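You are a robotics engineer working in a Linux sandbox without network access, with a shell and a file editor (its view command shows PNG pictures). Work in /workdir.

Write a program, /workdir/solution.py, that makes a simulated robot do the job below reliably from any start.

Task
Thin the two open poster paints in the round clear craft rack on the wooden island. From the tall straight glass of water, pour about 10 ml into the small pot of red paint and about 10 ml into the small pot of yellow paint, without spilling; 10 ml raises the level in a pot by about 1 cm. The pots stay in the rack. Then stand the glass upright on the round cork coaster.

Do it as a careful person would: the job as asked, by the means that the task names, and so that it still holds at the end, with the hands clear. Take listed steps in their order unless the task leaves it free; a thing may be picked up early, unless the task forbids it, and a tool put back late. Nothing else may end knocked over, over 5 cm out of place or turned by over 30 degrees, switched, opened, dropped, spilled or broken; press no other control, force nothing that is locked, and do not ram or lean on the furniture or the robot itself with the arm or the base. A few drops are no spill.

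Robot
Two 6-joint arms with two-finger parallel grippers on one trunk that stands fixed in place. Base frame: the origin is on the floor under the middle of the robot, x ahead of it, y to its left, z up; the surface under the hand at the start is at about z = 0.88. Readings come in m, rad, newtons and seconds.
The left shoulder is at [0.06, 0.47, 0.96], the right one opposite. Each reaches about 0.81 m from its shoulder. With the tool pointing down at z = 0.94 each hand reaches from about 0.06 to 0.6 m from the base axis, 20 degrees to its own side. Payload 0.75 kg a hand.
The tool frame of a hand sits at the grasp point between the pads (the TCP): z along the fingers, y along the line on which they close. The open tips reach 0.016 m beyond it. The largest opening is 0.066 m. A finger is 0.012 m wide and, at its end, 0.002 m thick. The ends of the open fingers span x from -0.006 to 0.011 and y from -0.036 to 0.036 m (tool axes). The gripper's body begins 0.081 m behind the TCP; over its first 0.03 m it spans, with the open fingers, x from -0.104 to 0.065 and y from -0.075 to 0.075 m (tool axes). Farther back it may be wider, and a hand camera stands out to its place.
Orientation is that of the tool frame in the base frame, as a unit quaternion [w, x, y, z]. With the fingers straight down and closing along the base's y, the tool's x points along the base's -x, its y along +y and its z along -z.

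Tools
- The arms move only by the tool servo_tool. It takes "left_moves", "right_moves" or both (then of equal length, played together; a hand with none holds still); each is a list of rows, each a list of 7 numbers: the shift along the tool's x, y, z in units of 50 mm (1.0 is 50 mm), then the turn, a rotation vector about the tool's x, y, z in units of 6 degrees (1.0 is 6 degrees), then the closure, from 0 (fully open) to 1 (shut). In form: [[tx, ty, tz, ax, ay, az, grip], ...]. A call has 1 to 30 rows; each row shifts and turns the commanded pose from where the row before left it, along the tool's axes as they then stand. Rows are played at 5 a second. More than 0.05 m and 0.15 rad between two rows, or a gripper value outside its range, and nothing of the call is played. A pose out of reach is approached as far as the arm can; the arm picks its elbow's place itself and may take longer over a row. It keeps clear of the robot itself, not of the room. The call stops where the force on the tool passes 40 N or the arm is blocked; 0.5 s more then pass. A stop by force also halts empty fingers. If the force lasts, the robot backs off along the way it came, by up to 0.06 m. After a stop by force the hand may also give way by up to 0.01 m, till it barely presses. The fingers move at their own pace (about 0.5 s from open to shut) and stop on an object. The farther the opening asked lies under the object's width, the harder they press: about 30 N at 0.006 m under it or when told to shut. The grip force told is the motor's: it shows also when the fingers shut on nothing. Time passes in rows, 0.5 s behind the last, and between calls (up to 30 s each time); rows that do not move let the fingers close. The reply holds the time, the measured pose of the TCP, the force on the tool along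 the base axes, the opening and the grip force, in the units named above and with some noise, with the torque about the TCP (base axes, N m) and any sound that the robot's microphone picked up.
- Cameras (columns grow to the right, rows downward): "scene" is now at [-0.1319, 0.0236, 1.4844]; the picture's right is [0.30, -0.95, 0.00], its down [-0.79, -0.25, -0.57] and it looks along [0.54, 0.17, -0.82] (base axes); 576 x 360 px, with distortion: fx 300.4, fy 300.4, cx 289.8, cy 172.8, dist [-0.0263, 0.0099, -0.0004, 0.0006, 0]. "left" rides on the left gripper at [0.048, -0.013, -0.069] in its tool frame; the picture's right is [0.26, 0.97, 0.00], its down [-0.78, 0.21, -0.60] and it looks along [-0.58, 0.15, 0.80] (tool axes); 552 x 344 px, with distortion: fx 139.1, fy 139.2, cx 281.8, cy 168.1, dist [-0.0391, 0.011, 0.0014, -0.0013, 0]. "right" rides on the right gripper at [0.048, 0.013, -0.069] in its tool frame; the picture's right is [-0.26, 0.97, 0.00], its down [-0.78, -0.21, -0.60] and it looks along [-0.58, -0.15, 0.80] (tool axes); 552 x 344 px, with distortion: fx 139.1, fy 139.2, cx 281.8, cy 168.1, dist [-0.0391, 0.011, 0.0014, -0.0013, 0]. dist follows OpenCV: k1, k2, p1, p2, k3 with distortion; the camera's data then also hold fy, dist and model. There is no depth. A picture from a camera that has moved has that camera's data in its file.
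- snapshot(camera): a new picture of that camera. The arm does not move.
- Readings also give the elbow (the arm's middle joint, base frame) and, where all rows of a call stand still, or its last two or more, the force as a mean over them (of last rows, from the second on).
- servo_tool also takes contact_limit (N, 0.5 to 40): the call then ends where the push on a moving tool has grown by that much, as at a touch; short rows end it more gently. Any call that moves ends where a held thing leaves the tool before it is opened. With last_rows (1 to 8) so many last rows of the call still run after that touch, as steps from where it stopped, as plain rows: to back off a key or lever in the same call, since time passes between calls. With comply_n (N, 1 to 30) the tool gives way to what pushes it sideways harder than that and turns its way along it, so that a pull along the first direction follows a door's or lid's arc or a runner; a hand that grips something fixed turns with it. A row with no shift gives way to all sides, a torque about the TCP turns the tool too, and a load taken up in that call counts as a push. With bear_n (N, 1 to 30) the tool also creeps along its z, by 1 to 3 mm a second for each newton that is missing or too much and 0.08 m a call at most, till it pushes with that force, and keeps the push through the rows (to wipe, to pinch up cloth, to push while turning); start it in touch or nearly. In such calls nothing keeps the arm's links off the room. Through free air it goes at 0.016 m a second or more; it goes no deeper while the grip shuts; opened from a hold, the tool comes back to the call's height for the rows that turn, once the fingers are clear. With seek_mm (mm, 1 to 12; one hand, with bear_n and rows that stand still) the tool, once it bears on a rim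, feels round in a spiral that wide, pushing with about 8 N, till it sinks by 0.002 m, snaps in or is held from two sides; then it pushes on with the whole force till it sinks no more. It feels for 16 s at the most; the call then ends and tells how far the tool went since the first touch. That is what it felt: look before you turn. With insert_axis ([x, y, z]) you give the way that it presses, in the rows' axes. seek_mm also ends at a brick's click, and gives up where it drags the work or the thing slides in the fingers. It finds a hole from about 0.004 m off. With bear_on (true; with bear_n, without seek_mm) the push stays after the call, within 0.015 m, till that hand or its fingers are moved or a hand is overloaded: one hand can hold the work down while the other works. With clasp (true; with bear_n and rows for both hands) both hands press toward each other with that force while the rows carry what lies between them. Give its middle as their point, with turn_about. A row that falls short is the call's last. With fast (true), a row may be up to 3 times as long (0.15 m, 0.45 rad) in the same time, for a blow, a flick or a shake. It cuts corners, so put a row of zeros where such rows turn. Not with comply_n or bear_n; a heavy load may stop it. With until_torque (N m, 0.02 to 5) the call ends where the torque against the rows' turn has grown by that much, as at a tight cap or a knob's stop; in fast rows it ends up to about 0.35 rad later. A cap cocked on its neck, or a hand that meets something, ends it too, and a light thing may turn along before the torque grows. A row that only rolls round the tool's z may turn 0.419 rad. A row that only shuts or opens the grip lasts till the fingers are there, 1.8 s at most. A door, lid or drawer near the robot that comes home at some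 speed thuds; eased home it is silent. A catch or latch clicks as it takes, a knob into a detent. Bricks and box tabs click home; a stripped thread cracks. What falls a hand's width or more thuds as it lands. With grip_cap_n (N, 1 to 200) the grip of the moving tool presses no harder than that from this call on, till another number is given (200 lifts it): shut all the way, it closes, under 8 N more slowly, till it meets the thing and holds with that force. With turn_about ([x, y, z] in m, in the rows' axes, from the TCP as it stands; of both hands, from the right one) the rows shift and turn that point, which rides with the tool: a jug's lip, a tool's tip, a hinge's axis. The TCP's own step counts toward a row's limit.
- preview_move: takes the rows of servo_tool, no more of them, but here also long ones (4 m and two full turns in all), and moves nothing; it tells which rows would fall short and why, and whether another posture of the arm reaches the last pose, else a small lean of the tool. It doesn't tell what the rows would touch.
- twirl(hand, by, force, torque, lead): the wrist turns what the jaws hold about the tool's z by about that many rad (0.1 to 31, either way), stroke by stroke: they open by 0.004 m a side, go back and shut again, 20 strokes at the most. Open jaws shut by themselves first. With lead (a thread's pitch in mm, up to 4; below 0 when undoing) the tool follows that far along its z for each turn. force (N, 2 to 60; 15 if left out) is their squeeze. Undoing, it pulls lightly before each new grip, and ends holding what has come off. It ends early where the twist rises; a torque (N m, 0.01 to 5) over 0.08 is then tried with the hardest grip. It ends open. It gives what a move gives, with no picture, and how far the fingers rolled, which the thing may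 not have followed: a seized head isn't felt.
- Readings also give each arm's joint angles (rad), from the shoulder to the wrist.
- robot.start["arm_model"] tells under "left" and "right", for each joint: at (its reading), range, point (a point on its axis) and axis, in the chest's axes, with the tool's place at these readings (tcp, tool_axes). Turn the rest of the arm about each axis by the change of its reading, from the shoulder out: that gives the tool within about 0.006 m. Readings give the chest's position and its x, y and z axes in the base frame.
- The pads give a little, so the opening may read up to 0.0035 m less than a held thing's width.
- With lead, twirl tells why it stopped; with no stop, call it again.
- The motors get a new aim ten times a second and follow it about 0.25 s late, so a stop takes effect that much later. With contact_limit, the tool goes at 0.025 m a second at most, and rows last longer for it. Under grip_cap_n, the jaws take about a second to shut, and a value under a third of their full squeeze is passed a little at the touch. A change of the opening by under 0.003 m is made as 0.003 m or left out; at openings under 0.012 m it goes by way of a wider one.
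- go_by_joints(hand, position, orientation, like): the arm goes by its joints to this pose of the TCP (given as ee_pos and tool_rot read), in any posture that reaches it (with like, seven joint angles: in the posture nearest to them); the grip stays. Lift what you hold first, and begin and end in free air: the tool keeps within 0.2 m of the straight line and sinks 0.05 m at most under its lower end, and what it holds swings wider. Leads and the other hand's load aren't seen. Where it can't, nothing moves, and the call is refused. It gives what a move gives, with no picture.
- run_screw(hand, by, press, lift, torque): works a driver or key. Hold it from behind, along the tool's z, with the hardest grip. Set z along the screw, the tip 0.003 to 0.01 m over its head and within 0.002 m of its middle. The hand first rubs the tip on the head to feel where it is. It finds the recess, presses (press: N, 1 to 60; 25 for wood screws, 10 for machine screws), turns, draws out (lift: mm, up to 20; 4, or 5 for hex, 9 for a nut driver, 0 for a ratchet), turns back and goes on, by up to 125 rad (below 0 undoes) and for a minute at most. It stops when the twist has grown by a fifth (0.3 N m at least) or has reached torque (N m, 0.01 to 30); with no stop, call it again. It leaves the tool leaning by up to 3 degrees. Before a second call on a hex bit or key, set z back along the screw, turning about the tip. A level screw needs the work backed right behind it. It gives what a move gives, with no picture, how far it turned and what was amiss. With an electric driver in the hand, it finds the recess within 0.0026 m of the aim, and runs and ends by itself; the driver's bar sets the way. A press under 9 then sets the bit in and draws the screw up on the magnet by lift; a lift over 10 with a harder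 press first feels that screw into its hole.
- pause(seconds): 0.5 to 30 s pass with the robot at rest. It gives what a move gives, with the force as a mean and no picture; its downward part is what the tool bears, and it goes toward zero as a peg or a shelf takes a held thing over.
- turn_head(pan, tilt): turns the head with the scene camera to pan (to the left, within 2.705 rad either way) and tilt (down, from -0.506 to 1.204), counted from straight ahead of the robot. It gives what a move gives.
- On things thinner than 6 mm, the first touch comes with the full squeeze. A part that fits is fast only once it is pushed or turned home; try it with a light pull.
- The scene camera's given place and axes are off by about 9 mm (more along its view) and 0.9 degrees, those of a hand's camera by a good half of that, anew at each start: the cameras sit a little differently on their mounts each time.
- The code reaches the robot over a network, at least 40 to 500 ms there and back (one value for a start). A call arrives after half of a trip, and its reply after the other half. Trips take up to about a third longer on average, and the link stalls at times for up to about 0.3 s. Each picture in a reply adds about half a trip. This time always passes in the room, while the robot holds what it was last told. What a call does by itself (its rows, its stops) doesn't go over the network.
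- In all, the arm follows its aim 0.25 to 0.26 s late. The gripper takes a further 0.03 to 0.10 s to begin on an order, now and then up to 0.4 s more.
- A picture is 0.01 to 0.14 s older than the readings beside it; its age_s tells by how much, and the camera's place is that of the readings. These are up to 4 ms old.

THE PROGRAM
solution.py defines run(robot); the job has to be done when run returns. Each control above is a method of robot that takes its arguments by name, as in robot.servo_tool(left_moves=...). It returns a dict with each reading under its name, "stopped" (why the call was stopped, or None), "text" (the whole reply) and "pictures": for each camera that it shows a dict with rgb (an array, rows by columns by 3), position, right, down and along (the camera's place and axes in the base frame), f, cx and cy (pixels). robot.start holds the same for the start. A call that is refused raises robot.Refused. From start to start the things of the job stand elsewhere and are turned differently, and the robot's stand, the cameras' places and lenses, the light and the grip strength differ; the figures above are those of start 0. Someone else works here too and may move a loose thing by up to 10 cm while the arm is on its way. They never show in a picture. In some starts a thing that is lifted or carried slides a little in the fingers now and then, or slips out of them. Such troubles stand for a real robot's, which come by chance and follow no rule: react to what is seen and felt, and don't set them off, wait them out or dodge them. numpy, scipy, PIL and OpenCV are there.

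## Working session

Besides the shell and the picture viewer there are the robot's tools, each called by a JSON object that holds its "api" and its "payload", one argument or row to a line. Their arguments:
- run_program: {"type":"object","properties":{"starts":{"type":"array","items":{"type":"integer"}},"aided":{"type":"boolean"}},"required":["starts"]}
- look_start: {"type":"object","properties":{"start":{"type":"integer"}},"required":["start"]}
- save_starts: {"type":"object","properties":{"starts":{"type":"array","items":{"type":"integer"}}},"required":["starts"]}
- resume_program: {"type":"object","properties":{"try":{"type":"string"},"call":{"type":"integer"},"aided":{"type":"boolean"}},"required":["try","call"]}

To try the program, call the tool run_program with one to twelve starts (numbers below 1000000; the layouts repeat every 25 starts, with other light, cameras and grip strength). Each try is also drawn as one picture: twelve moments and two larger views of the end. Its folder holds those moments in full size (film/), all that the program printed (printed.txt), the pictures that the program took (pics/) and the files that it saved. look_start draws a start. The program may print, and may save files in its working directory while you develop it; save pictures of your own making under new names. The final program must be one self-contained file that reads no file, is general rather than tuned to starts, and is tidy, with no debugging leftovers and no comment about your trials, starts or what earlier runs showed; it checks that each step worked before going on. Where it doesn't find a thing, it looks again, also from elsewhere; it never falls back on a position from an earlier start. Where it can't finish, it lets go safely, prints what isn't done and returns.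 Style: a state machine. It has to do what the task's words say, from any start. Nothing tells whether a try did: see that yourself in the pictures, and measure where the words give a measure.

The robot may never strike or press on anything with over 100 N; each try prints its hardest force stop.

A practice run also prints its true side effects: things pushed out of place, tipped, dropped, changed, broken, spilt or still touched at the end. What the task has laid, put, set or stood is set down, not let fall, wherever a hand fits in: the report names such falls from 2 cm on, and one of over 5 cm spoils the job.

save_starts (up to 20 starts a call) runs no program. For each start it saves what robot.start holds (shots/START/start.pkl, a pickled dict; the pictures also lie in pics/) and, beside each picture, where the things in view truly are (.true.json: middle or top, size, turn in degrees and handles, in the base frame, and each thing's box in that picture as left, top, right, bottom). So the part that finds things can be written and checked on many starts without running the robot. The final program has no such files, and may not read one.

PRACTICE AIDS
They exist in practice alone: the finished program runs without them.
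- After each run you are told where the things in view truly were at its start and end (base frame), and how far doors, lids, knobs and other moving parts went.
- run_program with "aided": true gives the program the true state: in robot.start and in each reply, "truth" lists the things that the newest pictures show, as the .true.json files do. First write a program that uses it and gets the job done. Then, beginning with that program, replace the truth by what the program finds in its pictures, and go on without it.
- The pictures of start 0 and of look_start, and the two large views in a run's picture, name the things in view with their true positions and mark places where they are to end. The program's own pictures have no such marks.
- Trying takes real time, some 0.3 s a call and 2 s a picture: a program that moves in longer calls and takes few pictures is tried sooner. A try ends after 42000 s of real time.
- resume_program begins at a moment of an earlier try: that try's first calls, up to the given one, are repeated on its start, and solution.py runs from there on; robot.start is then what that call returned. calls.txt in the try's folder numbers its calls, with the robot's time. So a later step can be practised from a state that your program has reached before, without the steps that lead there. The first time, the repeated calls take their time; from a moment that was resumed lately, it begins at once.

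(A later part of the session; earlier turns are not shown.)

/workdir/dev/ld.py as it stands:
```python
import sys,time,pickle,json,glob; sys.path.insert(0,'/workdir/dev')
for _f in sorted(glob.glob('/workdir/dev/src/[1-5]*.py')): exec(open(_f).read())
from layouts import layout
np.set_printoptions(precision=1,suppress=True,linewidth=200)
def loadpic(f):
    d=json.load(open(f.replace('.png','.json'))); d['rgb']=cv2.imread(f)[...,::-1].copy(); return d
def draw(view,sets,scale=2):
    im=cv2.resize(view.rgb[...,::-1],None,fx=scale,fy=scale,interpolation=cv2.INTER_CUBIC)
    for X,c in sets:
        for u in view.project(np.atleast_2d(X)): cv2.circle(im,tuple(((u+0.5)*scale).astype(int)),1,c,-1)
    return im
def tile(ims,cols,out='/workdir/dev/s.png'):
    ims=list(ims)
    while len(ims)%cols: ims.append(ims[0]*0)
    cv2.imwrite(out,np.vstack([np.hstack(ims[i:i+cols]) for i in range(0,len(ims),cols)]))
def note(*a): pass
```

```bash
cd /workdir; cat dev/src/30_vision.py dev/src/32_close.py
```

```text
# ---------------------------------------------------------------- cameras

def sample(image, uv):
    """Values of a picture at fractional pixel places."""
    if image.ndim == 3:
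        return np.stack([sample(image[..., c], uv) for c in range(image.shape[2])], -1)
    return map_coordinates(image, [uv[..., 1], uv[..., 0]], order=1, mode="nearest")


def smooth(image, sigma):
    return cv2.GaussianBlur(image.astype(np.float32), (0, 0), sigma)


def peaks(profiles, offsets):
    """Place and height of the highest point of each profile, finer than the samples."""
    i = np.clip(profiles.argmax(1), 1, len(offsets) - 2)
    a, b, c = (profiles[np.arange(len(profiles)), i + k] for k in (-1, 0, 1))
    fraction = np.clip(0.5 * (a - c) / np.minimum(a - 2 * b + c, -1e-9), -1, 1)
    return offsets[i] + (offsets[1] - offsets[0]) * fraction, b


class View:
    """A picture with its camera. The rows of `axes` are the picture's right, down and along."""

    def __init__(self, picture, place=None, axes=None, hidden=None):
        self.picture, self.rgb, self.hidden = picture, picture["rgb"], hidden
        self.place = np.array(picture["position"], float) if place is None else place
        self.axes = np.array([picture[k] for k in ("right", "down", "along")], float) if axes is None else axes

    def moved(self, shift, rotation):
        return View(self.picture, self.place + shift, self.axes @ turn(rotation).T)

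    def behind(self, mask):
        return View(self.picture, self.place, self.axes, np.maximum(self.hidden, mask))

    def project(self, points):
        p = self.picture
        d = (points - self.place) @ self.axes.T
        x, y = (np.clip(d[..., i] / np.maximum(d[..., 2], 1e-3), -2.5, 2.5) for i in (0, 1))
        k1, k2, p1, p2 = p["dist"][:4]
        r2 = x * x + y * y
        k = 1 + k1 * r2 + k2 * r2 * r2
        return np.stack([p["cx"] + p["f"] * (x * k + 2 * p1 * x * y + p2 * (r2 + 2 * x * x)),
                         p["cy"] + p["fy"] * (y * k + p1 * (r2 + 2 * y * y) + 2 * p2 * x * y)], -1)

    def shows(self, points, border=2):
        uv = self.project(points)
        inside = ((uv > border) & (uv < np.array(self.rgb.shape[1::-1]) - 1 - border)).all(-1)
        return inside if self.hidden is None else inside & (sample(self.hidden, uv) < 0.5)

    def read(self, image, points):
        return sample(image, self.project(points))

    def normals(self, points, tangents):
        """Pixel places of points on a curve, and the curve's normals in the picture."""
        uv = self.project(points)
        t = unit(self.project(points + 1e-4 * tangents) - uv)
        return uv, np.stack([t[..., 1], -t[..., 0]], -1)


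def best_spot(score, centre, reach, step):
    """The spot on a level plane round `centre` that scores highest, searched coarsely and then finely."""
    for half, spacing in ((reach, step), (step, step / 4)):
        dx, dy = (np.arange(-r, r + spacing / 2, spacing) for r in np.broadcast_to(half, 2))
        spots = centre + grid(dx, dy, [0.0])
        scores = np.concatenate([score(part) for part in np.array_split(spots, len(spots) // 2000 + 1)])
        centre = spots[scores.argmax()]
    return centre, scores.max()


def ring(radius, count=24):
    return circle(np.zeros(3), UP, radius, count)[0]


# ---------------------------------------------------------------- finding things on the table

WORK_MIDDLE, WORK_REACH = np.array([0.48, -0.05, TABLE]), (0.32, 0.48)


def paintness(rgb, colour):
    """How much each pixel has the colour of a paint, from 0 to 1."""
    r, g, b = np.moveaxis(rgb.astype(np.float32), -1, 0)
    excess = r - g - np.maximum(g - b, 0) if colour == "red" else g - b - 1.5 * np.abs(0.86 * r - g)
    return np.clip(excess / (r + 15), 0, 1)


def paleness(view, centre=WORK_MIDDLE, reach=0.3):
    """How much paler than the table's wood each pixel is: about 0 for wood, 0.5 for cork, 1 for grey."""
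    r, g, b = np.moveaxis(smooth(view.rgb, 0.7) + 6, -1, 0)
    blueness = np.log(b / r)
    spots = centre + grid(*[np.linspace(-reach, reach, 40)] * 2, [0.0])
    values = view.read(blueness, spots[view.shows(spots)])
    wood = np.median(values[values < np.percentile(values, 10) + 0.35])
    return (blueness - wood) / max(-wood, 0.5)


def find_pot(view, colour, centre, reach):
    paint = smooth(paintness(view.rgb, colour), 0.6)
    inside, outside = np.vstack([ring(0.016, 12), ring(0.008, 4)]), ring(0.027)
    outside = outside[outside @ unit(across(centre - view.place, UP)) > -0.01]
    spot, score = best_spot(lambda s: view.read(paint, s[:, None] + inside).mean(1)
                            - view.read(paint, s[:, None] + outside).mean(1),
                            at_height(centre, POT_TOP - 0.004), reach, 0.006)
    return at_height(spot, POT_TOP), score


def find_rack_yaw(view, yellow):
    """The rack's turn, from the white lids of the closed pots beside the yellow one, and how clearly they show."""
    rgb = smooth(view.rgb, 0.6)
    white = rgb.min(2) / np.percentile(rgb.min(2), 99)
    trials = grid(np.arange(-40, 40.1, 1) * DEG, *[np.arange(-0.003, 0.0031, 0.0015)] * 2)
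    lids = (RACK_LIDS - RACK_YELLOW) @ np.swapaxes(about(2, trials[:, 0]), 1, 2) + at_height(yellow, LID_TOP)
    lids[..., :2] += trials[:, None, 1:]
    contrast = view.read(white, lids[:, :, None] + ring(0.0165)) - view.read(white, lids[:, :, None] + ring(0.0225))
    scores = contrast.mean((1, 2))
    return trials[scores.argmax(), 0], scores.max()


def find_rack(view):
    """The mouths of the two open pots and the rack's turn, or None."""
    red, red_score = find_pot(view, "red", WORK_MIDDLE, WORK_REACH)
    yellow, yellow_score = find_pot(view, "yellow", red, 0.18)
    if min(red_score, yellow_score) < 0.2 or not 0.1 < norm(red - yellow) < 0.18:
        return None
    yaw, lid_score = find_rack_yaw(view, yellow)
    note("rack", red_score, yellow_score, lid_score, yaw)
    return ({"red": red, "yellow": yellow}, yaw) if lid_score > 0.1 else None


def find_glass(view, pivot):
    """The foot of the standing glass, known by the grey water low down and the dark line of its rim, and a score."""
    pale = np.clip(paleness(view) / 0.5, 0, 1)
    light = np.log(smooth(view.rgb.mean(2), 0.6) + 20)
    rim, tangents = circle(GLASS_HEIGHT * UP, UP, RIM_RADIUS, 20)
    arc = heading(np.linspace(-1.2, 1.2, 5))

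    def zone(feet, radius, low, high):
        """Paleness on the near arc, the two sides and the far arc of a piece of upright cylinder."""
        away = unit(across(feet - view.place, UP))
        frames = np.stack([away, np.cross(UP, away), np.broadcast_to(UP, away.shape)], 1)
        side = np.outer(np.linspace(0.008, 0.04, 5), UP)
        outline = np.vstack([low * UP - radius * arc, side + [0, radius, 0], side - [0, radius, 0],
                             high * UP + radius * arc])
        return view.read(pale, feet[:, None] + outline @ frames).reshape(len(feet), 4, -1).mean(2)

    def rim_line(feet):
        uv, n = view.normals(feet[:, None] + rim, tangents)
        flanks = np.minimum(sample(light, uv + 2 * n), sample(light, uv - 2 * n))
        return np.tanh((flanks - sample(light, uv)) / 0.06).mean(1)

    def score(feet):
        inside, outside = zone(feet, 0.022, 0.008, 0.038), zone(feet, 0.038, 0.0, 0.06)
        scores = 0.5 * (inside.mean(1) + inside.min(1)) - outside.mean(1)
        scores *= view.shows(feet + 0.03 * UP) & (norm((feet - pivot)[:, :2]) > RACK_RADIUS + 0.02)
        likely = scores > 0.25
        lines = [rim_line(feet[likely] + shift) for shift in grid(*[(-0.002, 0.002)] * 2, (-0.006, 0, 0.006))]
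        scores[likely] += 0.3 * np.max(lines, 0)
        return scores

    return best_spot(score, WORK_MIDDLE, WORK_REACH, 0.005)


def water_shows(view, rim, axis):
    """Whether there is grey water where a glass with this rim would have it."""
    points = circle(rim - (GLASS_HEIGHT - 0.03) * axis, axis, 0.015, 12)[0]
    return np.median(view.read(paleness(view, at_height(rim, TABLE)), points)) > 0.25


def find_coaster(view, pivot):
    """The middle of the coaster's top, a disc of cork with wood round it, and the share of its edge that shows."""
    pale = smooth(paleness(view), 0.7)
    cork = np.clip(pale / 0.25, 0, 1) * np.clip((0.85 - pale) / 0.2, 0, 1)
    wood = np.clip(1 - pale / 0.25, 0, 1)

    def score(spots):
        middle, edge, beyond = (spots[:, None] + ring(r, 32) for r in (0.03, 0.046, 0.055))
        fits = view.read(cork, edge) * view.read(wood, beyond) * (1 - view.read(wood, middle))
        share = ((fits - view.read(wood, edge)) * (view.shows(beyond) & view.shows(edge))).mean(1)
        return share * (norm((spots - pivot)[:, :2]) > RACK_RADIUS + 0.02)

    return best_spot(score, at_height(WORK_MIDDLE, COASTER_TOP), WORK_REACH, 0.006)


def bare_spots(view):
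    """Places where the table is bare wood all round a standing glass."""
    wood = paleness(view) < 0.2
    spots = grid(np.arange(0.2, 0.66, 0.02), np.arange(-0.36, 0.3, 0.02), [TABLE])
    around = np.vstack([ring(0.02, 6), ring(0.04, 12), ring(0.06), [[-0.085, 0, 0]]])
    points = spots[:, None] + around
    return spots[((view.read(wood.astype(np.float32), points) > 0.5) & view.shows(points)).all(1)]


# ---------------------------------------------------------------- measuring with a hand's camera

def camera_place(hand):
    """About where a hand's camera sits in the tool's frame."""
    return np.array([0.048, 0.013 * SIDE[hand], -0.069])


def finger_edges():
    """Points on those edges of the open fingers that the camera sees, and their tangents, in the tool's frame."""
    root, tip, tip_top, tip_out, back = np.array([[-22.65, 38.8, -45], [-0.95, 33, 16.75], [8.65, 33, 16.75],
                                                  [8.65, 35.85, 16.75], [16.3, 50.75, -20]]) * 1e-3
    points, tangents = [], []
    for side in (1, -1):
        for a, b, shares in ((root, tip, np.linspace(0, 0.96, 24)), (tip, tip_top, np.linspace(0.3, 0.7, 6)),
                             (tip_out, back, np.linspace(0.1, 1, 12))):
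            points.append((a + shares[:, None] * (b - a)) * [1, side, 1])
            tangents.append(np.tile(side * unit(b - a) * [1, side, 1], (len(shares), 1)))
    return np.vstack(points), np.vstack(tangents)


def fit_mount(view):
    """Corrects a view that is given in the tool's frame until the open fingers lie where the picture shows them."""
    bright = smooth(view.rgb.max(2), 0.7)
    light = np.log(bright + 20)
    points, tangents = finger_edges()
    shifts = grid(*[np.arange(-0.0144, 0.0145, 0.0012)] * 3)
    uv, n = view.normals(points[::2] - shifts[:, None], tangents[::2])
    contrast = np.clip(sample(light, uv + 2.5 * n) - sample(light, uv - 2.5 * n), -0.6, 0.6).mean(1)
    error = np.r_[shifts[contrast.argmax()] * 1e3, 0, 0, 0]

    def corrected(e):
        return view.moved(e[:3] * 1e-3, e[3:] * 1e-2)

    for width in (5, 3, 2):
        uv, n = corrected(error).normals(points, tangents)
        seen, strength = edges_along(bright, uv, n, width)
        error = least_squares(lambda e: np.r_[((corrected(e).project(points) - seen) * n).sum(1) * (strength > 12) / 0.3,
                                              e[:3] / 5, e[3:] / 0.6], error, loss="soft_l1").x
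    return corrected(error)


def finger_mask(view):
    """The pixels that the fingers cover, for a view given in the tool's frame."""
    mask = np.zeros(view.rgb.shape[:2], np.uint8)
    outline = np.array([[-40, 43, -60], [-23, 35, -45], [-1, 29.5, 17], [9, 29.5, 17], [10, 36, 17], [26, 58, -45]])
    for side in (1, -1):
        uv = view.project(outline * [1e-3, side * 1e-3, 1e-3])
        corners = [[side * 2000, uv[-1, 1]], [side * 2000, 2000], [uv[0, 0], 2000]]
        cv2.fillPoly(mask, [np.vstack([uv, corners]).astype(np.int32)], 1)
    return mask.astype(np.float32)


def edges_along(image, uv, normals, width):
    """Where the picture rises most steeply along each normal, within a width in pixels, and by how much."""
    offsets = np.linspace(-width, width, 21)
    places, step = uv[:, None] + offsets[:, None] * normals[:, None], 0.75 * normals[:, None]
    offset, strength = peaks(sample(image, places + step) - sample(image, places - step), offsets)
    return uv + offset[:, None] * normals, strength


class Edges:
    """Which way the edges and lines of a picture run, whether they are light or dark."""

    def __init__(self, view):
        gy, gx = np.gradient(np.log(smooth(view.rgb, 0.7) + 25), axis=(0, 1))
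        energy = (gx * gx + gy * gy).mean(2) + 0.025 ** 2
        self.view, self.blurred = view, {}
        self.field = np.dstack([(gx * gx - gy * gy).mean(2) / energy, (2 * gx * gy).mean(2) / energy])

    def agreement(self, points, tangents, blur):
        """From -1 to 1: how well the picture's edges run along curves, at each of their points."""
        if blur not in self.blurred:
            self.blurred[blur] = smooth(self.field, blur)
        uv, n = self.view.normals(points, tangents)
        a, b = np.moveaxis(sample(self.blurred[blur], uv), -1, 0)
        return a * (n[..., 0] ** 2 - n[..., 1] ** 2) + 2 * b * n[..., 0] * n[..., 1]


def glass_outline(eye, rims, axes, count):
    """Points and tangents of glasses as seen from `eye`: 2 * count on both edges of the rim, count on the sides."""
    rims, axes = rims[:, None], axes[:, None]
    towards = across(eye - rims, axes)
    e1, e2 = unit(towards), np.cross(axes, unit(towards))
    t = np.linspace(0, 2 * np.pi, 2 * count, endpoint=False)[:, None]
    rim, along = rims + RIM_RADIUS * (np.cos(t) * e1 + np.sin(t) * e2), np.cos(t) * e2 - np.sin(t) * e1
    rim += 0.0008 * np.tile([1, -1], count)[:, None] * unit(np.cross(along, rim - eye))
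    graze = np.minimum(RIM_RADIUS / norm(towards), 0.99)[..., None]
    outward = graze * e1 + np.repeat([1, -1], count // 2)[:, None] * np.sqrt(1 - graze ** 2) * e2
    sides = rims + RIM_RADIUS * outward - np.tile(0.008 + 0.125 * np.linspace(0, 1, count // 2) ** 1.5, 2)[:, None] * axes
    return np.concatenate([rim, sides], 1), np.concatenate([along, np.broadcast_to(axes, sides.shape)], 1)


def fit_glass(view, pose, reach, steps, spread):
    """The middle of the glass's rim, its axis, and how well the picture agrees with that outline.

    `pose` turns rows of numbers into rims and axes. The numbers are searched within `reach`
    in `steps` and then refined; `spread` tells how far from zero each is expected to lie.
    """
    edges, rng = Edges(view), np.random.default_rng(0)

    def agreement(rims, axes, blur, count):
        """A rim seen edge-on is a mere line, and to a camera that looks into the glass its sides do not show."""
        agree, sight = edges.agreement(*glass_outline(view.place, rims, axes, count), blur), view.place - rims
        rim = agree[:, :2 * count].mean(1) * np.clip((unit(sight) * axes).sum(1) / 0.14, 0, 1)
        share = 0.35 * np.clip(2 * norm(across(sight, axes)) / GLASS_RADIUS - 2.2, 0, 1)
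        return (1 - share) * rim + share * agree[:, 2 * count:].mean(1)

    def best(trials, blur, count, keep):
        parts = np.array_split(trials, len(trials) // 3000 + 1)
        scores = np.concatenate([agreement(*pose(part), blur, count) for part in parts])
        return trials[np.argsort(0.01 * ((trials / spread) ** 2).sum(1) - scores)[:keep]]

    trials = best(grid(*[np.arange(-(r // s), r // s + 1) * s for r, s in zip(reach, steps)]), 2.5, 14, 40)
    for k, (blur, keep) in enumerate(((2.0, 30), (1.5, 20), (1.2, 15), (1.2, 10), (1.2, 10), (1.2, 10))):
        trials = np.repeat(trials, 400 // len(trials), 0)
        trials = best(trials + 0.5 * 0.7 ** k * np.array(steps) * rng.normal(size=trials.shape), blur, 32, keep)
    rims, axes = pose(np.median(trials, 0)[None])
    return rims[0], axes[0], agreement(rims, axes, 1.2, 32)[0]


def fit_standing_glass(view, rim, axis, reach, lean=6.5 * DEG):
    ahead = unit(across(rim - view.place, UP))
    frame, step = np.array([ahead, np.cross(UP, ahead), UP]), 0.025 * norm(rim - view.place)
    within = (reach, reach, min(reach, 0.02), lean, lean)
    return fit_glass(view, lambda x: (rim + x[:, :3] @ frame, unit(axis + x[:, 3:] @ frame[:2])),
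                     within, (1.6 * step, step, step, 4 * DEG, 3 * DEG), within)


def fit_held_glass(view, rim, axis, share=1.0):
    """For a view in the tool's frame. Between the pads the glass can slide two ways and swing about their line."""
    def pose(x):
        axes = unit(about(1, x[:, 2]) @ axis + np.outer(x[:, 3], [0, 1, 0]))
        shifts = np.column_stack([np.zeros(len(x)), x[:, 4], x[:, 1]])
        return across(rim, axis) + (rim @ axis + x[:, :1]) * axes + shifts, axes

    return fit_glass(view, pose, share * np.array([0.024, 0.012, 48 * DEG, 0, 0]),
                     (0.0015, 0.002, 2 * DEG, 1.5 * DEG, 0.001), (0.015, 0.005, 30 * DEG, 2 * DEG, 0.0015))


def glass_mask(view, rim, axis):
    """The pixels that a glass covers."""
    ends = np.vstack([circle(rim - depth * axis, axis, GLASS_RADIUS + 0.001, 24)[0] for depth in (0, GLASS_HEIGHT)])
    mask = np.zeros(view.rgb.shape[:2], np.uint8)
    cv2.fillConvexPoly(mask, cv2.convexHull(np.round(view.project(ends)).astype(np.int32)), 1)
    return mask.astype(np.float32)


def find_coaster_below(view, centre, reach):
    """The middle of the coaster from close by, where the cork's speckles stand out against the wood's streaks, and a score."""
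    gy, gx = np.gradient(smooth(np.log(view.rgb.sum(2) + 40.0), 0.6))
    xx, xy, yy = (smooth(product, 1.4) for product in (gx * gx, gx * gy, gy * gy))
    speckle = 0.5 * np.log(np.maximum(xx + yy - np.hypot(xx - yy, 2 * xy), 1e-8))
    brown = (np.abs(paleness(view, centre) - 0.3) < 0.55).astype(np.float32)
    edges, (edge, tangents) = Edges(view), circle(np.zeros(3), UP, COASTER_RADIUS, 36)

    def score(spots):
        middle, inner, on, outer = (spots[:, None] + share * edge for share in (0.65, 0.88, 1.0, 1.2))
        step = np.minimum(view.read(speckle, middle), view.read(speckle, inner)) - view.read(speckle, outer)
        fits = view.read(brown, inner) * (np.tanh(step / 0.7) + 0.5 * edges.agreement(on, tangents, 1.2))
        seen = view.shows(inner) & view.shows(outer)
        return (fits * seen).sum(1) / (seen.sum(1) + 12)

    return best_spot(score, centre, reach, 0.005)


def pot_outline(eye, mouth, axis):
    """A pot as seen from `eye`: points on its outline and on the near edge of its mouth, with outward normals."""
    height = (eye - mouth) @ axis
    towards = across(eye - mouth, axis)
    distance = norm(towards)

    def radial(angles):
        return np.outer(np.cos(angles), towards / distance) + np.outer(np.sin(angles), np.cross(axis, towards) / distance)

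    angles = np.linspace(0.9, 2 * np.pi - 0.9, 36)
    bulge, slope = POT_RADIUS - POT_NECK, np.full(len(angles), 0.5)
    for _ in range(6):
        radius, drop = POT_NECK + bulge * np.cos(slope), POT_SHOULDER * (1 - np.sin(slope))
        slope = np.arctan2(POT_SHOULDER * np.maximum(radius - distance * np.cos(angles), 0), bulge * (height + drop))
    shoulder_points = radius[:, None] * radial(angles) - np.outer(drop, axis)
    shoulder_normals = unit(POT_SHOULDER * np.cos(slope)[:, None] * radial(angles) + np.outer(bulge * np.sin(slope), axis))
    sides = radial(np.repeat([1, -1], 5) * np.arccos(min(POT_RADIUS / distance, 1)))
    side_points = POT_RADIUS * sides - np.outer(np.tile(np.linspace(POT_SHOULDER, 0.03, 5), 2), axis)
    edge = radial(np.linspace(1.4, 2 * np.pi - 1.4, 20))
    points = mouth + np.vstack([shoulder_points, side_points, POT_MOUTH * edge])
    tangents = np.vstack([np.cross(np.vstack([shoulder_normals, sides]), points[:46] - eye), np.cross(edge, axis)])
    return points, unit(tangents), np.r_[slope > 0.02, np.ones(30)]


def fit_pot(view, colour, mouth, up, reach=0.0):
    """Middle of a pot's mouth, the pot's axis, and the share of its outline that was seen."""
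    paint = smooth(paintness(view.rgb, colour), 0.6)
    light = np.log(smooth(view.rgb[..., 0], 0.6) + 15)
    outer = slice(0, 46)

    def outline(middle, axis):
        points, tangents, weight = pot_outline(view.place, middle, axis)
        uv, n = view.normals(points, tangents)
        return points, uv, n * np.sign(((uv - view.project(middle)) * n).sum(1, keepdims=True)), weight

    for half in (reach, reach / 5) if reach else ():
        points, _, n, weight = outline(mouth, up)
        shifts = grid(*[np.linspace(-half, half, 23)] * 2, np.linspace(-1, 1, 9) * min(half, 0.014))
        uv = view.project(points[outer] + shifts[:, None])
        contrast = sample(paint, uv - 2.5 * n[outer]) - sample(paint, uv + 2.5 * n[outer])
        mouth = mouth + shifts[(contrast @ weight[outer]).argmax()]

    def pose(x):
        return mouth + x[:3] * 1e-3, unit(up + np.r_[x[3:] * 1e-2, 0])

    def misses(x):
        return ((view.project(pot_outline(view.place, *pose(x))[0]) - seen) * n).sum(1)

    x = np.zeros(5)
    for width in (4, 2.5, 2):
        points, uv, n, weight = outline(*pose(x))
        seen, strength = edges_along(light, uv, n, width)
        seen[outer], strength[outer] = edges_along(-paint, uv[outer], n[outer], width)
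        weight = weight * (strength > 0.13) * view.shows(points, width)
        x = least_squares(lambda x: np.r_[misses(x) * weight / 0.4, x[2] / 6, x[3:] / 3], x, loss="soft_l1").x
    return (*pose(x), (weight * (np.abs(misses(x)) < 1)).mean())
```

```bash
cd /workdir; cat dev/src/40_plan.py dev/src/50_arm.py; cat dev/lib.py dev/sub.py dev/stest.py
```

```text
# ---------------------------------------------------------------- planning

GRIP_PITCH, GRIP_UNDER_RIM, GRIP_DEPTH = 12 * DEG, 0.04, 0.003
POUR_TILT, READY_TILT, CARRY_TILT, HOVER_TILT = 77 * DEG, 62 * DEG, 58 * DEG, 55 * DEG
LIP_BACK = 0.005
HOVER_UP, LIFT, STAND_OFF = 0.12, 0.1, 0.07
ROUTE_MARGIN, MOST_TWIST, AXES_ERROR = 0.045, 0.4, 3 * DEG

Hold = namedtuple("Hold", "rim axis")
Hold.__doc__ = "The middle of the glass's rim and the glass's axis, in the tool's frame."
Stance = namedtuple("Stance", "azimuth flip before above score")
Stance.__doc__ = "A way to take or set down the glass, with the postures at the stand-off and over the spot."
Pour = namedtuple("Pour", "azimuth spin height flip hover score")
Pour.__doc__ = "A way to pour: where the glass points, how it is spun on its axis, the lip's height over the pot."

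_GRIP_AXES = side_grip_axes(0.0, GRIP_PITCH)
USUAL_HOLD = Hold(_GRIP_AXES.T @ [-GRIP_DEPTH, 0, GRIP_UNDER_RIM], _GRIP_AXES.T @ UP)


def slid(before, now):
    return norm(now.rim - before.rim) > 0.003 or angle_between(now.axis, before.axis) > 4 * DEG


def fit_to_pour(hold):
    """Whether the glass still sits in the fingers nearly as it is meant to."""
    under_rim = hold.rim @ hold.axis
    return (angle_between(hold.axis, USUAL_HOLD.axis) < 10 * DEG and 0.03 < under_rim < 0.052
            and norm(across(hold.rim, hold.axis) - across(USUAL_HOLD.rim, USUAL_HOLD.axis)) < 0.01)


def hand_points(hand, closed_by=0.0):
    """Points on the fingers, the gripper's body, the camera and its bracket, in the tool's frame."""
    fingers = ((16, -1, 9, 36), (5, -5, 11, 39), (-5, -9, 13, 43), (-20, -14, 17, 50), (-33, -19, 25, 56),
               (-45, -23, 24, 58), (-60, -20, 18, 58))
    points = [(x, s * (y - closed_by), z) for z, x0, x1, y in fingers for x in (x0, x1) for s in (1, -1)]
    points += [(x, y, z) for x in (-17, 15) for y in (-75, 75) for z in (-72, -95)]
    points += [(x, 13 * SIDE[hand] + y, z) for x, z in ((52, -60), (63, -72)) for y in (-10, 10)]
    points += [(x, y, z) for x, z in ((-105, -108), (-99, -90), (-75, -130), (-60, -85)) for y in (-28, 0, 28)]
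    return np.array(points) * 1e-3


def glass_points(hold):
    depths = (0.0, 0.012, 0.024, 0.036, 0.048, 0.06, 0.075, 0.1, GLASS_HEIGHT)
    return np.vstack([circle(hold.rim - d * hold.axis, hold.axis, GLASS_RADIUS, 20)[0] for d in depths])


def post_distance(points, centre, radius, top):
    """Distance from an upright cylinder that stands on the table."""
    out, over = norm(points[..., :2] - centre[:2]) - radius, points[..., 2] - top
    return np.hypot(np.maximum(out, 0), np.maximum(over, 0)) + np.minimum(np.maximum(out, over), 0)


class World:
    """Where the things were last seen. Pots are given by their mouths, the glass by its foot.

    The head's camera and each arm have errors of their own, so `shift` moves everything
    together to where a hand's camera finds one of the things.
    """

    def __init__(self, pots, rack_yaw):
        self.pots, self.glass, self.coaster = pots, None, None
        self.rack_axes = about(2, rack_yaw)
        self.pivot = at_height(pots["yellow"] - self.rack_axes @ RACK_YELLOW, TABLE)
        self.offset = np.zeros(3)

    def shift(self, by):
        self.offset, self.pivot = self.offset + by, self.pivot + by
        self.pots = {colour: pot + by for colour, pot in self.pots.items()}
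        self.glass, self.coaster = (None if thing is None else thing + by for thing in (self.glass, self.coaster))

    def distance(self, points, without=()):
        """Distance from the nearest obstacle. What lies beyond the things of the job counts as one."""
        points = points - self.offset[2] * UP
        x, y, z = np.moveaxis(points, -1, 0)
        far = 0.1 + max(thing[0] for thing in (self.pivot, self.glass, self.coaster) if thing is not None)
        before_divider = RACK_DIVIDER - (points - self.pivot) @ self.rack_axes[:, 0]
        parts = [z - TABLE,
                 np.maximum(z - TRUNK_TOP, x - self.offset[0] - TRUNK_FRONT),
                 np.maximum(z - LOOSE_LID_TOP, self.pivot[1] + RACK_RADIUS + 0.02 - y),
                 np.maximum(z - TALL_THINGS_TOP, far - x),
                 post_distance(points, self.pivot, RACK_RADIUS, RACK_FRONT_TOP),
                 np.maximum(post_distance(points, self.pivot, RACK_RADIUS, RACK_WALL_TOP), before_divider),
                 np.maximum(post_distance(points, self.pivot, RACK_RADIUS + 0.004, RACK_CONTENTS_TOP),
                            before_divider + 0.01)]
        parts += [post_distance(points, self.pivot + self.rack_axes @ lid, POT_RADIUS, LID_TOP) for lid in RACK_LIDS]
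        parts += [post_distance(points, pot, POT_BORE, POT_TOP) for colour, pot in self.pots.items()
                  if colour not in without]
        if self.glass is not None and "glass" not in without:
            parts.append(post_distance(points, self.glass, GLASS_RADIUS, TABLE + GLASS_HEIGHT))
        return np.min(parts, 0)

    def clearance(self, hand, q, hold=None, without=()):
        """Least distance of the arm, and of the glass if it is held, from the obstacles."""
        place, axes, wrist, elbow = forward(hand, q)
        points = hand_points(hand) if hold is None else np.vstack([hand_points(hand, 3), glass_points(hold)])
        tool = self.distance(place[..., None, :] + points @ np.swapaxes(axes, -1, -2), without) - AXES_ERROR * norm(points)
        spine = [wrist + f * (place - wrist) for f in (0.35, 0.18)]
        spine += [wrist + f * (elbow - wrist) for f in (0.0, 0.15, 0.3, 0.5, 0.75)]
        return np.minimum(tool.min(-1), self.distance(np.stack(spine, -2), without).min(-1) - 0.04)


def glass_frame(hold):
    """Axes of the held glass in the tool's frame: z along the glass, x the way the fingers point."""
    ahead = unit(across(UP, hold.axis))
    return np.column_stack([ahead, np.cross(hold.axis, ahead), hold.axis])


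def standing_pose(hold, foot, azimuth):
    """Tool pose that has the held glass upright with its foot at a given place."""
    axes = about(2, azimuth) @ glass_frame(hold).T
    return foot + GLASS_HEIGHT * UP - axes @ hold.rim, axes


def stand_off(place, azimuth, distance):
    """A place on the slightly falling line along which the fingers come to the glass."""
    return place + distance * (0.45 * UP - heading(azimuth))


def pouring_pose(hold, mouth, azimuth, spin, height, up=UP):
    """Tool pose that has the glass at the tilt for pouring, its lip over the near half of a pot's mouth."""
    swing = turn_onto(UP, up) @ about(2, azimuth)
    tipped = swing @ about(1, POUR_TILT)
    rim = mouth + np.multiply.outer(height, up) - LIP_BACK * swing[..., 0] - GLASS_RADIUS * tipped[..., 0]
    axes = tipped @ about(2, spin) @ glass_frame(hold).T
    return rim - axes @ hold.rim, axes


def tilt_of(hold, axes, up=UP):
    return angle_between(axes @ hold.axis, up)


def twist_of(hold, axes):
    """The share of the glass's weight that tries to swing it about the line between the pads."""
    return np.abs((np.cross(axes @ hold.axis, UP) * axes[..., 1]).sum(-1))


def roll_for(hold, axes, tilt, up=UP):
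    """The least roll about the tool's z that gives the glass a tilt."""
    a, u = hold.axis, up @ axes
    rolled = np.arctan2(u[..., 0] * a[1] - u[..., 1] * a[0], u[..., 0] * a[0] + u[..., 1] * a[1])
    cosine = (np.cos(tilt) - a[2] * u[..., 2]) / (norm(a[:2]) * norm(u[..., :2]))
    return np.sign(rolled) * np.arccos(np.clip(cosine, -1, 1)) - rolled


def tilted(hold, axes, tilt, up=UP):
    return axes @ about(2, roll_for(hold, axes, tilt, up))


def raised(hand, hold, place, axes, height):
    """A place on the way up from a pouring pose: straight up, then also back, which keeps the pot in the picture."""
    if height <= 0.02:
        return place + height * UP
    back = 0.5 * unit(across(axes[..., 2], UP)) + 0.3 * unit(across(axes @ hold.axis, UP))
    return drawn_in(hand, place + height * UP - (height - 0.02) * back, axes)


def past_finger(hand, place, axes, point):
    """How far a point lies on the open side of the lower finger's edge, as the hand's camera sees it."""
    eye, local = camera_place(hand), np.einsum("...i,...ij->...j", point - place, axes)
    local[..., 1], side = np.abs(local[..., 1]), np.sign(local[..., 1:2])
    eye = eye * np.concatenate([np.ones_like(side), side, np.ones_like(side)], -1)
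    return ((local - eye) * unit(np.cross([0.024, 0.055, -0.045] - eye, [0.009, 0.033, 0.016] - eye))).sum(-1)


def plan_pours(world, hand, hold, colour):
    """The ways in which a hand can pour into a pot, the best first."""
    spins, heights = np.outer([1, -1], np.arange(70, 91, 5)).ravel() * DEG, np.arange(0.013, 0.034, 0.004)
    azimuth, spin, height, flip = grid(np.arange(-120, 121, 4) * DEG, spins, heights, (1, -1)).T
    mouth = world.pots[colour]
    place, axes = pouring_pose(hold, mouth, azimuth, spin, height)
    poses = ((0, READY_TILT), (0, POUR_TILT), (0, POUR_TILT + 4 * DEG), (0.04, READY_TILT), (HOVER_UP, HOVER_TILT))
    q, spare = inverse(hand, np.stack([raised(hand, hold, place, axes, rise) for rise, _ in poses]),
                       np.stack([tilted(hold, axes, tilt) for _, tilt in poses]), flip)
    shown = past_finger(hand, place, tilted(hold, axes, READY_TILT), mouth)
    usable = np.flatnonzero(handy(q, spare).all(0) & (np.abs(q - q[0]) < 1).all((0, 2)) & (shown > 0.008))
    q, spare, place, axes, shown = q[:, usable], spare[0, usable], place[usable], axes[usable], shown[usable]
    room = world.clearance(hand, q, hold, without=(colour, "glass"))
    room = np.minimum(room[:4].min(0), room[4] - 0.02)
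    score = (np.minimum(room, 0.009) - 0.25 * (height[usable] - 0.013) - 0.008 * twist_of(hold, axes)
             - 0.3 * np.maximum(0.018 - shown, 0) - 0.1 * np.maximum(0.06 - spare, 0)
             - 0.1 * np.maximum(outreach(q[0])[1] - 0.63, 0) - 0.005 * np.maximum(0.6 - np.abs(q[0, :, 4]), 0))
    ways = [Pour(azimuth[i], spin[i], height[i], flip[i], hover, s)
            for i, hover, s, r in zip(usable, q[4], score, room) if r > 0]
    return sorted(ways, key=lambda way: -way.score)


def plan_stances(world, hand, hold, foot):
    """The ways in which a hand can take the glass from a spot or set it down there, the best first."""
    azimuth, flip = grid(np.arange(-120, 121, 5) * DEG, (1, -1)).T
    place, axes = standing_pose(hold, foot, azimuth)
    places = np.stack([place, stand_off(place, azimuth, STAND_OFF), place + LIFT * UP])
    q, spare = inverse(hand, places, np.stack([axes] * 3), flip)
    usable = np.flatnonzero(handy(q, spare).all(0) & (np.abs(q - q[0]) < 1).all((0, 2)))
    room = world.clearance(hand, q[:, usable], without=("glass",)).min(0) + 0.005
    score = (np.minimum(room, 0.024) + 0.3 * np.clip(room - 0.024, 0, 0.02) - 0.02 * np.maximum(0.6 - np.abs(q[0, usable, 4]), 0)
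             - 0.1 * np.maximum(0.06 - spare[0, usable], 0))
    ways = [Stance(azimuth[i], flip[i], q[1, i], q[2, i], s) for i, s, r in zip(usable, score, room) if r > 0.006]
    return sorted(ways, key=lambda way: -way.score)


def effort(a, b):
    """How long the way between two postures is. Bending the wrist over to its other side counts extra."""
    return norm((a - b) * [1.5, 1.5, 1.0, 0.6, 0.8, 0.5]) + 1.0 * (a[..., 4] * b[..., 4] < 0)


def same_winding(a, b):
    """Whether the wrist gets from one posture to the other without turning the glass over."""
    return abs(a[3] + a[5] - b[3] - b[5]) < np.pi


def plan_route(world, hand, hold, start, goal):
    """Postures that lead from start to goal on straight lines in joint space, or None."""
    ends = np.stack([start, goal])
    end_places, end_room = forward(hand, ends)[0], world.clearance(hand, ends, hold)
    if hold is not None:
        end_axes = forward(hand, ends)[1]
        most_tilt = max(CARRY_TILT, tilt_of(hold, end_axes).max() + DEG)
        most_twist = max(MOST_TWIST, twist_of(hold, end_axes).max() + 0.03)

    def free(a, b):
        a, b = np.broadcast_arrays(np.atleast_2d(a), np.atleast_2d(b))
        q = a[:, None] + np.linspace(0, 1, 22)[1:-1, None] * (b - a)[:, None]
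        places, axes = forward(hand, q)[:2]
        ok = np.ones(len(q), bool)
        if hold is not None:
            ok = ((tilt_of(hold, axes) < most_tilt) & (twist_of(hold, axes) < most_twist)).all(1)
        near_ends = (end_room - 0.008 + 0.2 * norm(places[ok][:, :, None] - end_places)).min(-1)
        ok[ok] = (world.clearance(hand, q[ok], hold) > np.minimum(near_ends, ROUTE_MARGIN)).all(1)
        return ok

    if free(start, goal)[0]:
        return [goal]
    rng = np.random.default_rng(0)
    for spread in (0.12, 0.25, 0.5):
        vias = start + rng.uniform(-0.1, 1.1, (1000, 1)) * (goal - start) + spread * rng.normal(size=(1000, 6))
        vias -= [0, 0.15, 0.1, 0, 0, 0]
        vias = vias[((vias > JOINT_LOW + 0.15) & (vias < JOINT_HIGH - 0.15)).all(1)
                    & (vias[:, 2] > 0.95) & (vias[:, 2] < 2.5) & (np.abs(vias[:, 4]) > 0.25)]
        if hold is not None:
            axes = forward(hand, vias)[1]
            vias = vias[(tilt_of(hold, axes) < most_tilt) & (twist_of(hold, axes) < most_twist)]
        vias = vias[world.clearance(hand, vias, hold) > ROUTE_MARGIN]
        vias = vias[np.argsort(effort(start, vias) + effort(vias, goal))[:100]]
        out, home = free(start, vias), free(vias, goal)
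        if (out & home).any():
            return [vias[out & home][0], goal]
        for via in vias[out][:6]:
            onward = vias[home][free(via, vias[home])]
            if len(onward):
                return [via, onward[0], goal]
    return None


# ---------------------------------------------------------------- moving an arm

TOUCH_FORCE = 6.5  # Newtons upward: more than the joints' friction alone makes of the reading.


class Arm:
    """One arm with its camera.

    The joints are soft and stick: each stays anywhere in a band round its aim and is dragged
    along by the band's edge. Aims are set off by these bands, and the readings correct them.
    """

    def __init__(self, robot, hand):
        self.robot, self.hand = robot, hand
        self.grip, self.drift = 0.0, np.zeros(6)
        self.read(robot.start)
        self.aim = self.q
        seen = View(robot.start["pictures"][hand])
        self.mount = View(seen.picture, (seen.place - self.place) @ self.axes, seen.axes @ self.axes)
        self.fingers, self.calibrated = None, False

    def read(self, reply):
        self.time = reply["t"]
        self.q = np.delete(np.array(reply[self.hand + "_joint angles"], float), 2)
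        self.place, self.axes = forward(self.hand, self.q)[:2]
        self.gap = reply[self.hand + "_finger_gap"]
        self.borne = reply[self.hand + "_ft_force"][2] > TOUCH_FORCE

    def band(self, q):
        """Middle and half width of each joint's band. The shoulder's grow with its load."""
        elbow, tool = outreach(q)
        middle, half = np.zeros(q.shape) + self.drift, np.zeros(q.shape) + [0.0035, 0.007, 0.0065, 0.004, 0.004, 0.005]
        middle[..., 1] += 0.04 * elbow + (0.022 + 0.018 * self.grip) * tool - 0.009
        half[..., 1] += 0.017 * elbow + (0.014 + 0.005 * self.grip) * tool
        return middle, half

    def solve(self, place, axes):
        """The posture for a tool pose that is nearest to the present one."""
        postures = [inverse(self.hand, place, axes, flip)[0] for flip in (1, -1)]
        postures = [self.q + (q - self.q + np.pi) % (2 * np.pi) - np.pi for q in postures]
        return min(postures, key=lambda q: np.abs(q - self.q).sum())

    def play(self, aims):
        """Sends up to 30 aims as rows of the servo tool."""
        before = self.q
        places, axes = forward(self.hand, np.vstack([self.aim, aims]))[:2]
        shifts = np.einsum("nji,nj->ni", axes[:-1], np.diff(places, axis=0))
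        turns = turn_vector(np.swapaxes(axes[:-1], 1, 2) @ axes[1:])
        rows = np.column_stack([shifts / 0.05, turns / (6 * DEG), np.full(len(aims), self.grip)])
        reply = self.robot.servo_tool(**{self.hand + "_moves": rows.tolist()})
        self.read(reply)
        self.aim = self.q if reply["stopped"] else self.solve(places[-1], axes[-1])
        note("play", self.hand, len(aims), self.q, (self.q - self.aim) * 1e3, self.gap, reply["stopped"])
        middle, half = self.band(self.q)
        if reply["stopped"]:
            self.drift = np.zeros(6)
            raise Trouble(f"the {self.hand} arm was stopped: {reply['stopped']}")
        place, axes = forward(self.hand, self.aim + middle)[:2]
        if norm(self.place - place) > 0.06 or norm(turn_vector(self.axes.T @ axes)) > 0.2:
            raise Trouble(f"the {self.hand} arm fell behind its aim")
        if not self.borne:
            off, moved = self.q - self.aim - middle, np.sign(self.q - before) * (np.abs(self.q - before) > 0.0025)
            self.drift = np.clip(self.drift + np.where(moved, off + moved * half, off - np.clip(off, -half, half)), -0.06, 0.06)

    def follow(self, posture_at, pace):
        """Moves along a path given as a function of 0..1, starting and ending gently. Pace 1 is a brisk move.

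        Joints that are to move first take up their play.
        """
        q = posture_at(np.linspace(0, 1, 21))
        if ((q[-1] < JOINT_LOW + 0.03) | (q[-1] > JOINT_HIGH - 0.03)).any():
            raise Trouble(f"the {self.hand} arm would run into a joint's stop")
        places, axes = forward(self.hand, q)[:2]
        need = max(norm(np.diff(places, axis=0)).max() / 0.03, np.abs(np.diff(q, axis=0)).max() / 0.13,
                   norm(turn_vector(np.swapaxes(axes[:-1], 1, 2) @ axes[1:])).max() / 0.11) * 20 * 1.5 / pace
        pieces = int(need // 27) + 1
        s = np.linspace(0, 1, max(3, int(np.ceil(need / pieces))) + 1)[1:]
        for piece in range(pieces):
            path = posture_at((piece + s * s * (3 - 2 * s)) / pieces)
            (middle, half), way = self.band(path), path[-1] - self.q
            aims = np.where(np.abs(way) > 0.002, path - middle + np.sign(way) * half,
                            path - self.q + self.aim - middle + self.band(self.q)[0])
            first = min(int(norm(np.diff(forward(self.hand, np.stack([self.aim, aims[0]]))[0], axis=0))[0] / 0.03), 3)
            self.play(np.vstack([np.linspace(self.aim, aims[0], first + 2)[1:-1], aims]))

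    def travel(self, route, pace=1.0):
        """Goes through postures on straight lines in joint space."""
        for goal in route:
            start = self.q
            self.follow(lambda s: start + np.outer(s, goal - start), pace)
            if np.abs(self.q - goal).max() > 0.4:
                raise Trouble(f"the {self.hand} wrist took another posture than planned")

    def glide(self, place, axes, pace=0.3):
        """Moves the tool to a pose on a straight line."""
        start, start_axes, rotation = self.place, self.axes, turn_vector(self.axes.T @ axes)
        self.follow(lambda shares: np.array([self.solve(start + s * (place - start), start_axes @ turn(s * rotation))
                                             for s in shares]), pace)

    def settle(self, place, axes, tries=3, pace=0.3):
        """Glides to a pose and corrects what the joints leave over."""
        for _ in range(tries):
            if norm(self.place - place) < 0.0015 and norm(turn_vector(self.axes.T @ axes)) < 0.015:
                break
            self.glide(place, axes, pace)

    def roll(self, angle):
        """Turns the last joint alone, as quickly as the rows allow."""
        count = int(np.ceil(abs(angle) / 0.14))
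        self.play(self.aim + np.outer(np.arange(1, count + 1) / count, [0, 0, 0, 0, 0, SIDE[self.hand] * angle]))

    def set_grip(self, closure):
        self.grip = closure
        self.play(np.tile(self.aim, (4, 1)))

    def in_tool(self, view):
        return View(view.picture, self.mount.place, self.mount.axes)

    def look(self):
        """A new picture of the hand's camera. The first one, with open fingers, corrects the camera's mount."""
        picture = self.robot.snapshot(camera=self.hand)["pictures"][self.hand]
        if not self.calibrated:
            self.mount, self.calibrated = fit_mount(View(picture, self.mount.place, self.mount.axes)), True
            self.fingers = finger_mask(self.mount)
            note("mount", self.hand, self.mount.place * 1e3)
        return View(picture, self.place + self.axes @ self.mount.place, self.mount.axes @ self.axes.T, self.fingers)


exec(open('/workdir/dev/ld.py').read())
def load(run):
    return pickle.load(open(f'/workdir/runs/{run}/log.pkl','rb'))
def views(L):
    """yields (index, hand, View, q, truth, notes until next view)"""
    out=[]
    for i,e in enumerate(L):
        if e[0]=='view':
            j=i-1
            while L[j][0]!='snapshot': j-=1
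            rep=L[j][2]; notes=[]
            for f in L[i+1:]:
                if f[0]=='note': notes.append(f[1])
                else: break
            out.append((i+1,e[1],View(rep['pictures'][e[1]],e[2],e[3]),e[4],rep.get('truth',[]),notes))
    return out
def holdof(n):
    a=np.array(n[2])*DEG; return Hold(np.array(n[1])*1e-3,unit(a))
def crop(v,sets,box,scale,label):
    x0,y0,x1,y1=box; im=draw(v,sets,scale)[int(y0*scale):int(y1*scale),int(x0*scale):int(x1*scale)].copy(); cv2.putText(im,label,(3,16),0,.6,(0,0,255),2); return im
COL=[(0,0,220),(0,150,0),(220,0,0),(0,150,220),(180,0,180),(150,150,0),(0,0,0),(120,120,120),(0,80,140),(255,120,120),(90,200,90),(200,100,255)]
def plot(series,title='',W=520,H=380):
    """series: (x,y,colour index,marker)"""
    im=np.full((H,W,3),255,np.uint8); series=[s for s in series if len(s[0])]
    X=np.concatenate([s[0] for s in series]); Y=np.concatenate([s[1] for s in series]); x0,x1,y0,y1=X.min(),X.max()+1e-9,Y.min(),Y.max()+1e-9
    fx=lambda x:int(45+(x-x0)/(x1-x0)*(W-60)); fy=lambda y:int(H-25-(y-y0)/(y1-y0)*(H-50))
    def ticks(a,b):
        st=10**np.floor(np.log10((b-a)/4)); st*=[m for m in (1,2,5,10) if (b-a)/(st*m)<=9][0]; return np.arange(np.ceil(a/st)*st,b,st)
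    for t in ticks(x0,x1): cv2.line(im,(fx(t),20),(fx(t),H-20),(225,)*3); cv2.putText(im,'%g'%round(t,4),(fx(t)-12,H-5),0,.4,(0,0,0))
    for t in ticks(y0,y1): cv2.line(im,(40,fy(t)),(W,fy(t)),(225,)*3); cv2.putText(im,'%g'%round(t,4),(2,fy(t)+4),0,.4,(0,0,0))
    for x,y,c,m in series:
        P=[(fx(a),fy(b)) for a,b in zip(x,y)]
        if m=='-': cv2.polylines(im,[np.array(P)],False,COL[c%12],1,cv2.LINE_AA)
        else:
            for p in P: cv2.drawMarker(im,p,COL[c%12],{'^':cv2.MARKER_TRIANGLE_UP,'v':cv2.MARKER_TILTED_CROSS,'+':cv2.MARKER_CROSS}[m],7)
    cv2.putText(im,title,(50,14),0,.5,(0,0,0)); return im
def sub(f,a,b,n=1):
    f='/workdir/dev/src/'+f if not f.startswith('/') else f
    s=open(f).read(); assert s.count(a)>=1,(f,a); assert n==0 or s.count(a)==n,(f,a,s.count(a)); open(f,'w').write(s.replace(a,b))
def cut(f,start,end,new):
    f='/workdir/dev/src/'+f if not f.startswith('/') else f
    s=open(f).read(); i=s.index(start); j=s.index(end,i+1) if end else len(s); open(f,'w').write(s[:i]+new+s[j:])
B,K,V,C,P,A,J='10_base.py','20_kin.py','30_vision.py','32_close.py','40_plan.py','50_arm.py','60_job.py'
# refit all standing-glass frames of the given runs, starting from the previous estimate
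exec(open('/workdir/dev/lib.py').read())
from multiprocessing import Pool
J=[]
for r in [x.split('/')[-2] for p in sys.argv[1:] for x in sorted(glob.glob(f'/workdir/runs/{p}*/log.pkl'))]:
    n0=0
    for i,h,v,q,T,N in views(load(r)):
        R=[n for n in N if n[0]=='rim']
        if R and R[0][3]<0.52 and n0<3: n0+=1; J.append((r,i,v,np.array(R[0][1])*1e-3,R[0][3]))
def f(j):
    r,i,v,rim,s0=j; t=time.process_time(); a=fit_standing_glass(v,rim+[0.008,-0.006,0.005],UP,0.03); t=time.process_time()-t
    side=unit(np.cross(UP,rim-v.place)); fa=max(fit_standing_glass(v,rim+k*side,UP,0.02)[2] for k in (-0.06,0.06))
    return '%s %d was %.2f now %.2f false %.2f d %s ax %s %.1fs'%(r,i,s0,a[2],fa,(a[0]-rim)*1e3,a[1][:2]/DEG,t)
with Pool(4) as p: print('\n'.join(p.map(f,J)))
```

```bash
cd /workdir; ls runs | tail -20; grep -h " rim " runs/017*/say.txt | awk '{print $(NF-1), $NF}' | sort | uniq -c | awk '{printf "%s:%s ", $2, substr($3,1,1)}'; echo; grep -h " sight \[" runs/017*/say.txt | cut -c1-140
```

```text
006_start9
007_start9
008_start9
009_start9
010_start14
010_start16
010_start9
011_start9
012_start9
013_start9
014_start9
015_start9
016_start0
016_start9
017_start0
017_start1
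017_start2
017_start22
017_start3
017_start9
0.313:T 0.314:T 0.319:T 0.32:T 0.321:T 0.324:T 0.325:T 0.326:T 0.328:T 0.358:T 0.376:T 0.377:T 0.38:T 0.383:T 0.389:T 0.39:T 0.393:T 0.395:T 0.396:T 0.397:T 0.409:T 0.416:T 0.438:T 0.443:T 0.461:T 0.47:T 0.471:T 0.473:T 0.479:T 0.481:T 0.492:T 0.493:T 0.499:T 0.512:T 0.515:T 0.525:T 0.527:T 0.531:T 0.538:T 0.539:T 0.541:T 0.542:T 0.543:T 0.552:T 0.556:T 0.562:T 0.564:T 0.572:T 0.574:T 0.578:T 0.581:T 0.591:T 0.594:T 0.595:T 0.597:T 0.6:T 0.605:T 0.616:T 0.624:T 0.626:T 0.641:T 0.65:T 0.668:T 0.68:T 0.705:T 0.766:T 
  25.5   23 #25 sight [-5.377 -0.382 11.018] [-2.756 -0.669] 0.669 True
 124.3  178 #220 sight [ 0.225 -2.791  8.137] [-2.729 -0.369] 0.673 True
 232.5  351 #406 sight [-9.584  2.891  9.887] [ 0.355 -0.172] 0.622 True
  22.2   20 #25 sight [-20.976   9.539   3.997] [-1.777 -1.687] 0.59 True
  52.2   46 #62 sight [ 0.1   -2.053  7.972] [-1.863 -1.718] 0.587 True
  82.6   71 #99 sight [0.209 0.742 7.071] [-1.507 -1.232] 0.543 True
 112.8   98 #136 sight [-1.1   -0.42   7.818] [-2.109 -1.683] 0.588 True
 143.3  124 #173 sight [ 1.168 -0.507  7.276] [-2.028 -1.417] 0.567 True
 173.6  156 #210 sight [-0.166 -0.893  9.772] [-1.915 -1.557] 0.573 True
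 204.0  184 #247 sight [-0.76   0.632  9.495] [-2.221 -0.965] 0.539 True
 234.3  220 #284 sight [0.764 0.095 8.213] [-1.973 -1.428] 0.569 True
 264.7  254 #321 sight [-0.495  1.334  8.176] [-1.725 -2.054] 0.558 True
 295.0  286 #358 sight [ 0.598 -0.95   8.099] [-1.826 -1.475] 0.567 True
 325.7  315 #395 sight [ 0.096 -0.104  8.747] [-1.751 -2.141] 0.564 True
 356.2  341 #432 sight [-0.344 -0.433  7.593] [-1.815 -1.809] 0.559 True
  23.9   22 #25 sight [-10.862 -20.062   7.717] [-4.048  3.778] 0.645 True
 149.2  617 #277 sight [-27.936  16.281  10.368] [-0.061 -5.26 ] 0.515 True
 175.3  651 #301 sight [-28.846  15.537  10.775] [ 0.242 -5.496] 0.511 True
 216.1  700 #340 sight [-3.258 -2.286  9.882] [ 1.601 -3.338] 0.486 True
 256.9  740 #379 sight [-0.032 -0.825  9.04 ] [ 1.757 -3.301] 0.496 True
 298.0  780 #418 sight [-0.051  0.45  10.295] [ 1.612 -2.967] 0.478 True
 338.9  825 #457 sight [1.313 0.184 9.639] [ 1.396 -3.537] 0.501 True
 379.8  881 #496 sight [-0.708 -0.162 10.038] [ 1.555 -3.188] 0.496 True
 420.8  931 #535 sight [0.456 0.087 8.586] [ 1.418 -3.339] 0.488 True
 461.7  979 #574 sight [0.546 0.817 8.414] [ 1.53  -3.281] 0.49 True
 502.9 1040 #613 sight [-0.501 -0.614  9.185] [ 1.228 -3.094] 0.496 True
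 543.8 1092 #652 sight [-0.544 -0.092  9.357] [ 1.06  -3.362] 0.481 True
  20.9   21 #25 sight [12.215  9.577  6.449] [-3.026 -0.667] 0.766 True
 135.3  184 #224 sight [-27.258 -16.802  -7.53 ] [ 1.973 -1.076] 0.497 True
 152.9  208 #248 sight [-25.979 -16.696  -8.136] [ 2.906 -0.953] 0.51 True
  21.5   20 #25 sight [-5.556 12.535 -1.188] [0.823 3.217] 0.642 True
  20.8   20 #25 sight [ -8.885 -15.558   4.711] [-2.248 -1.701] 0.671 True
```

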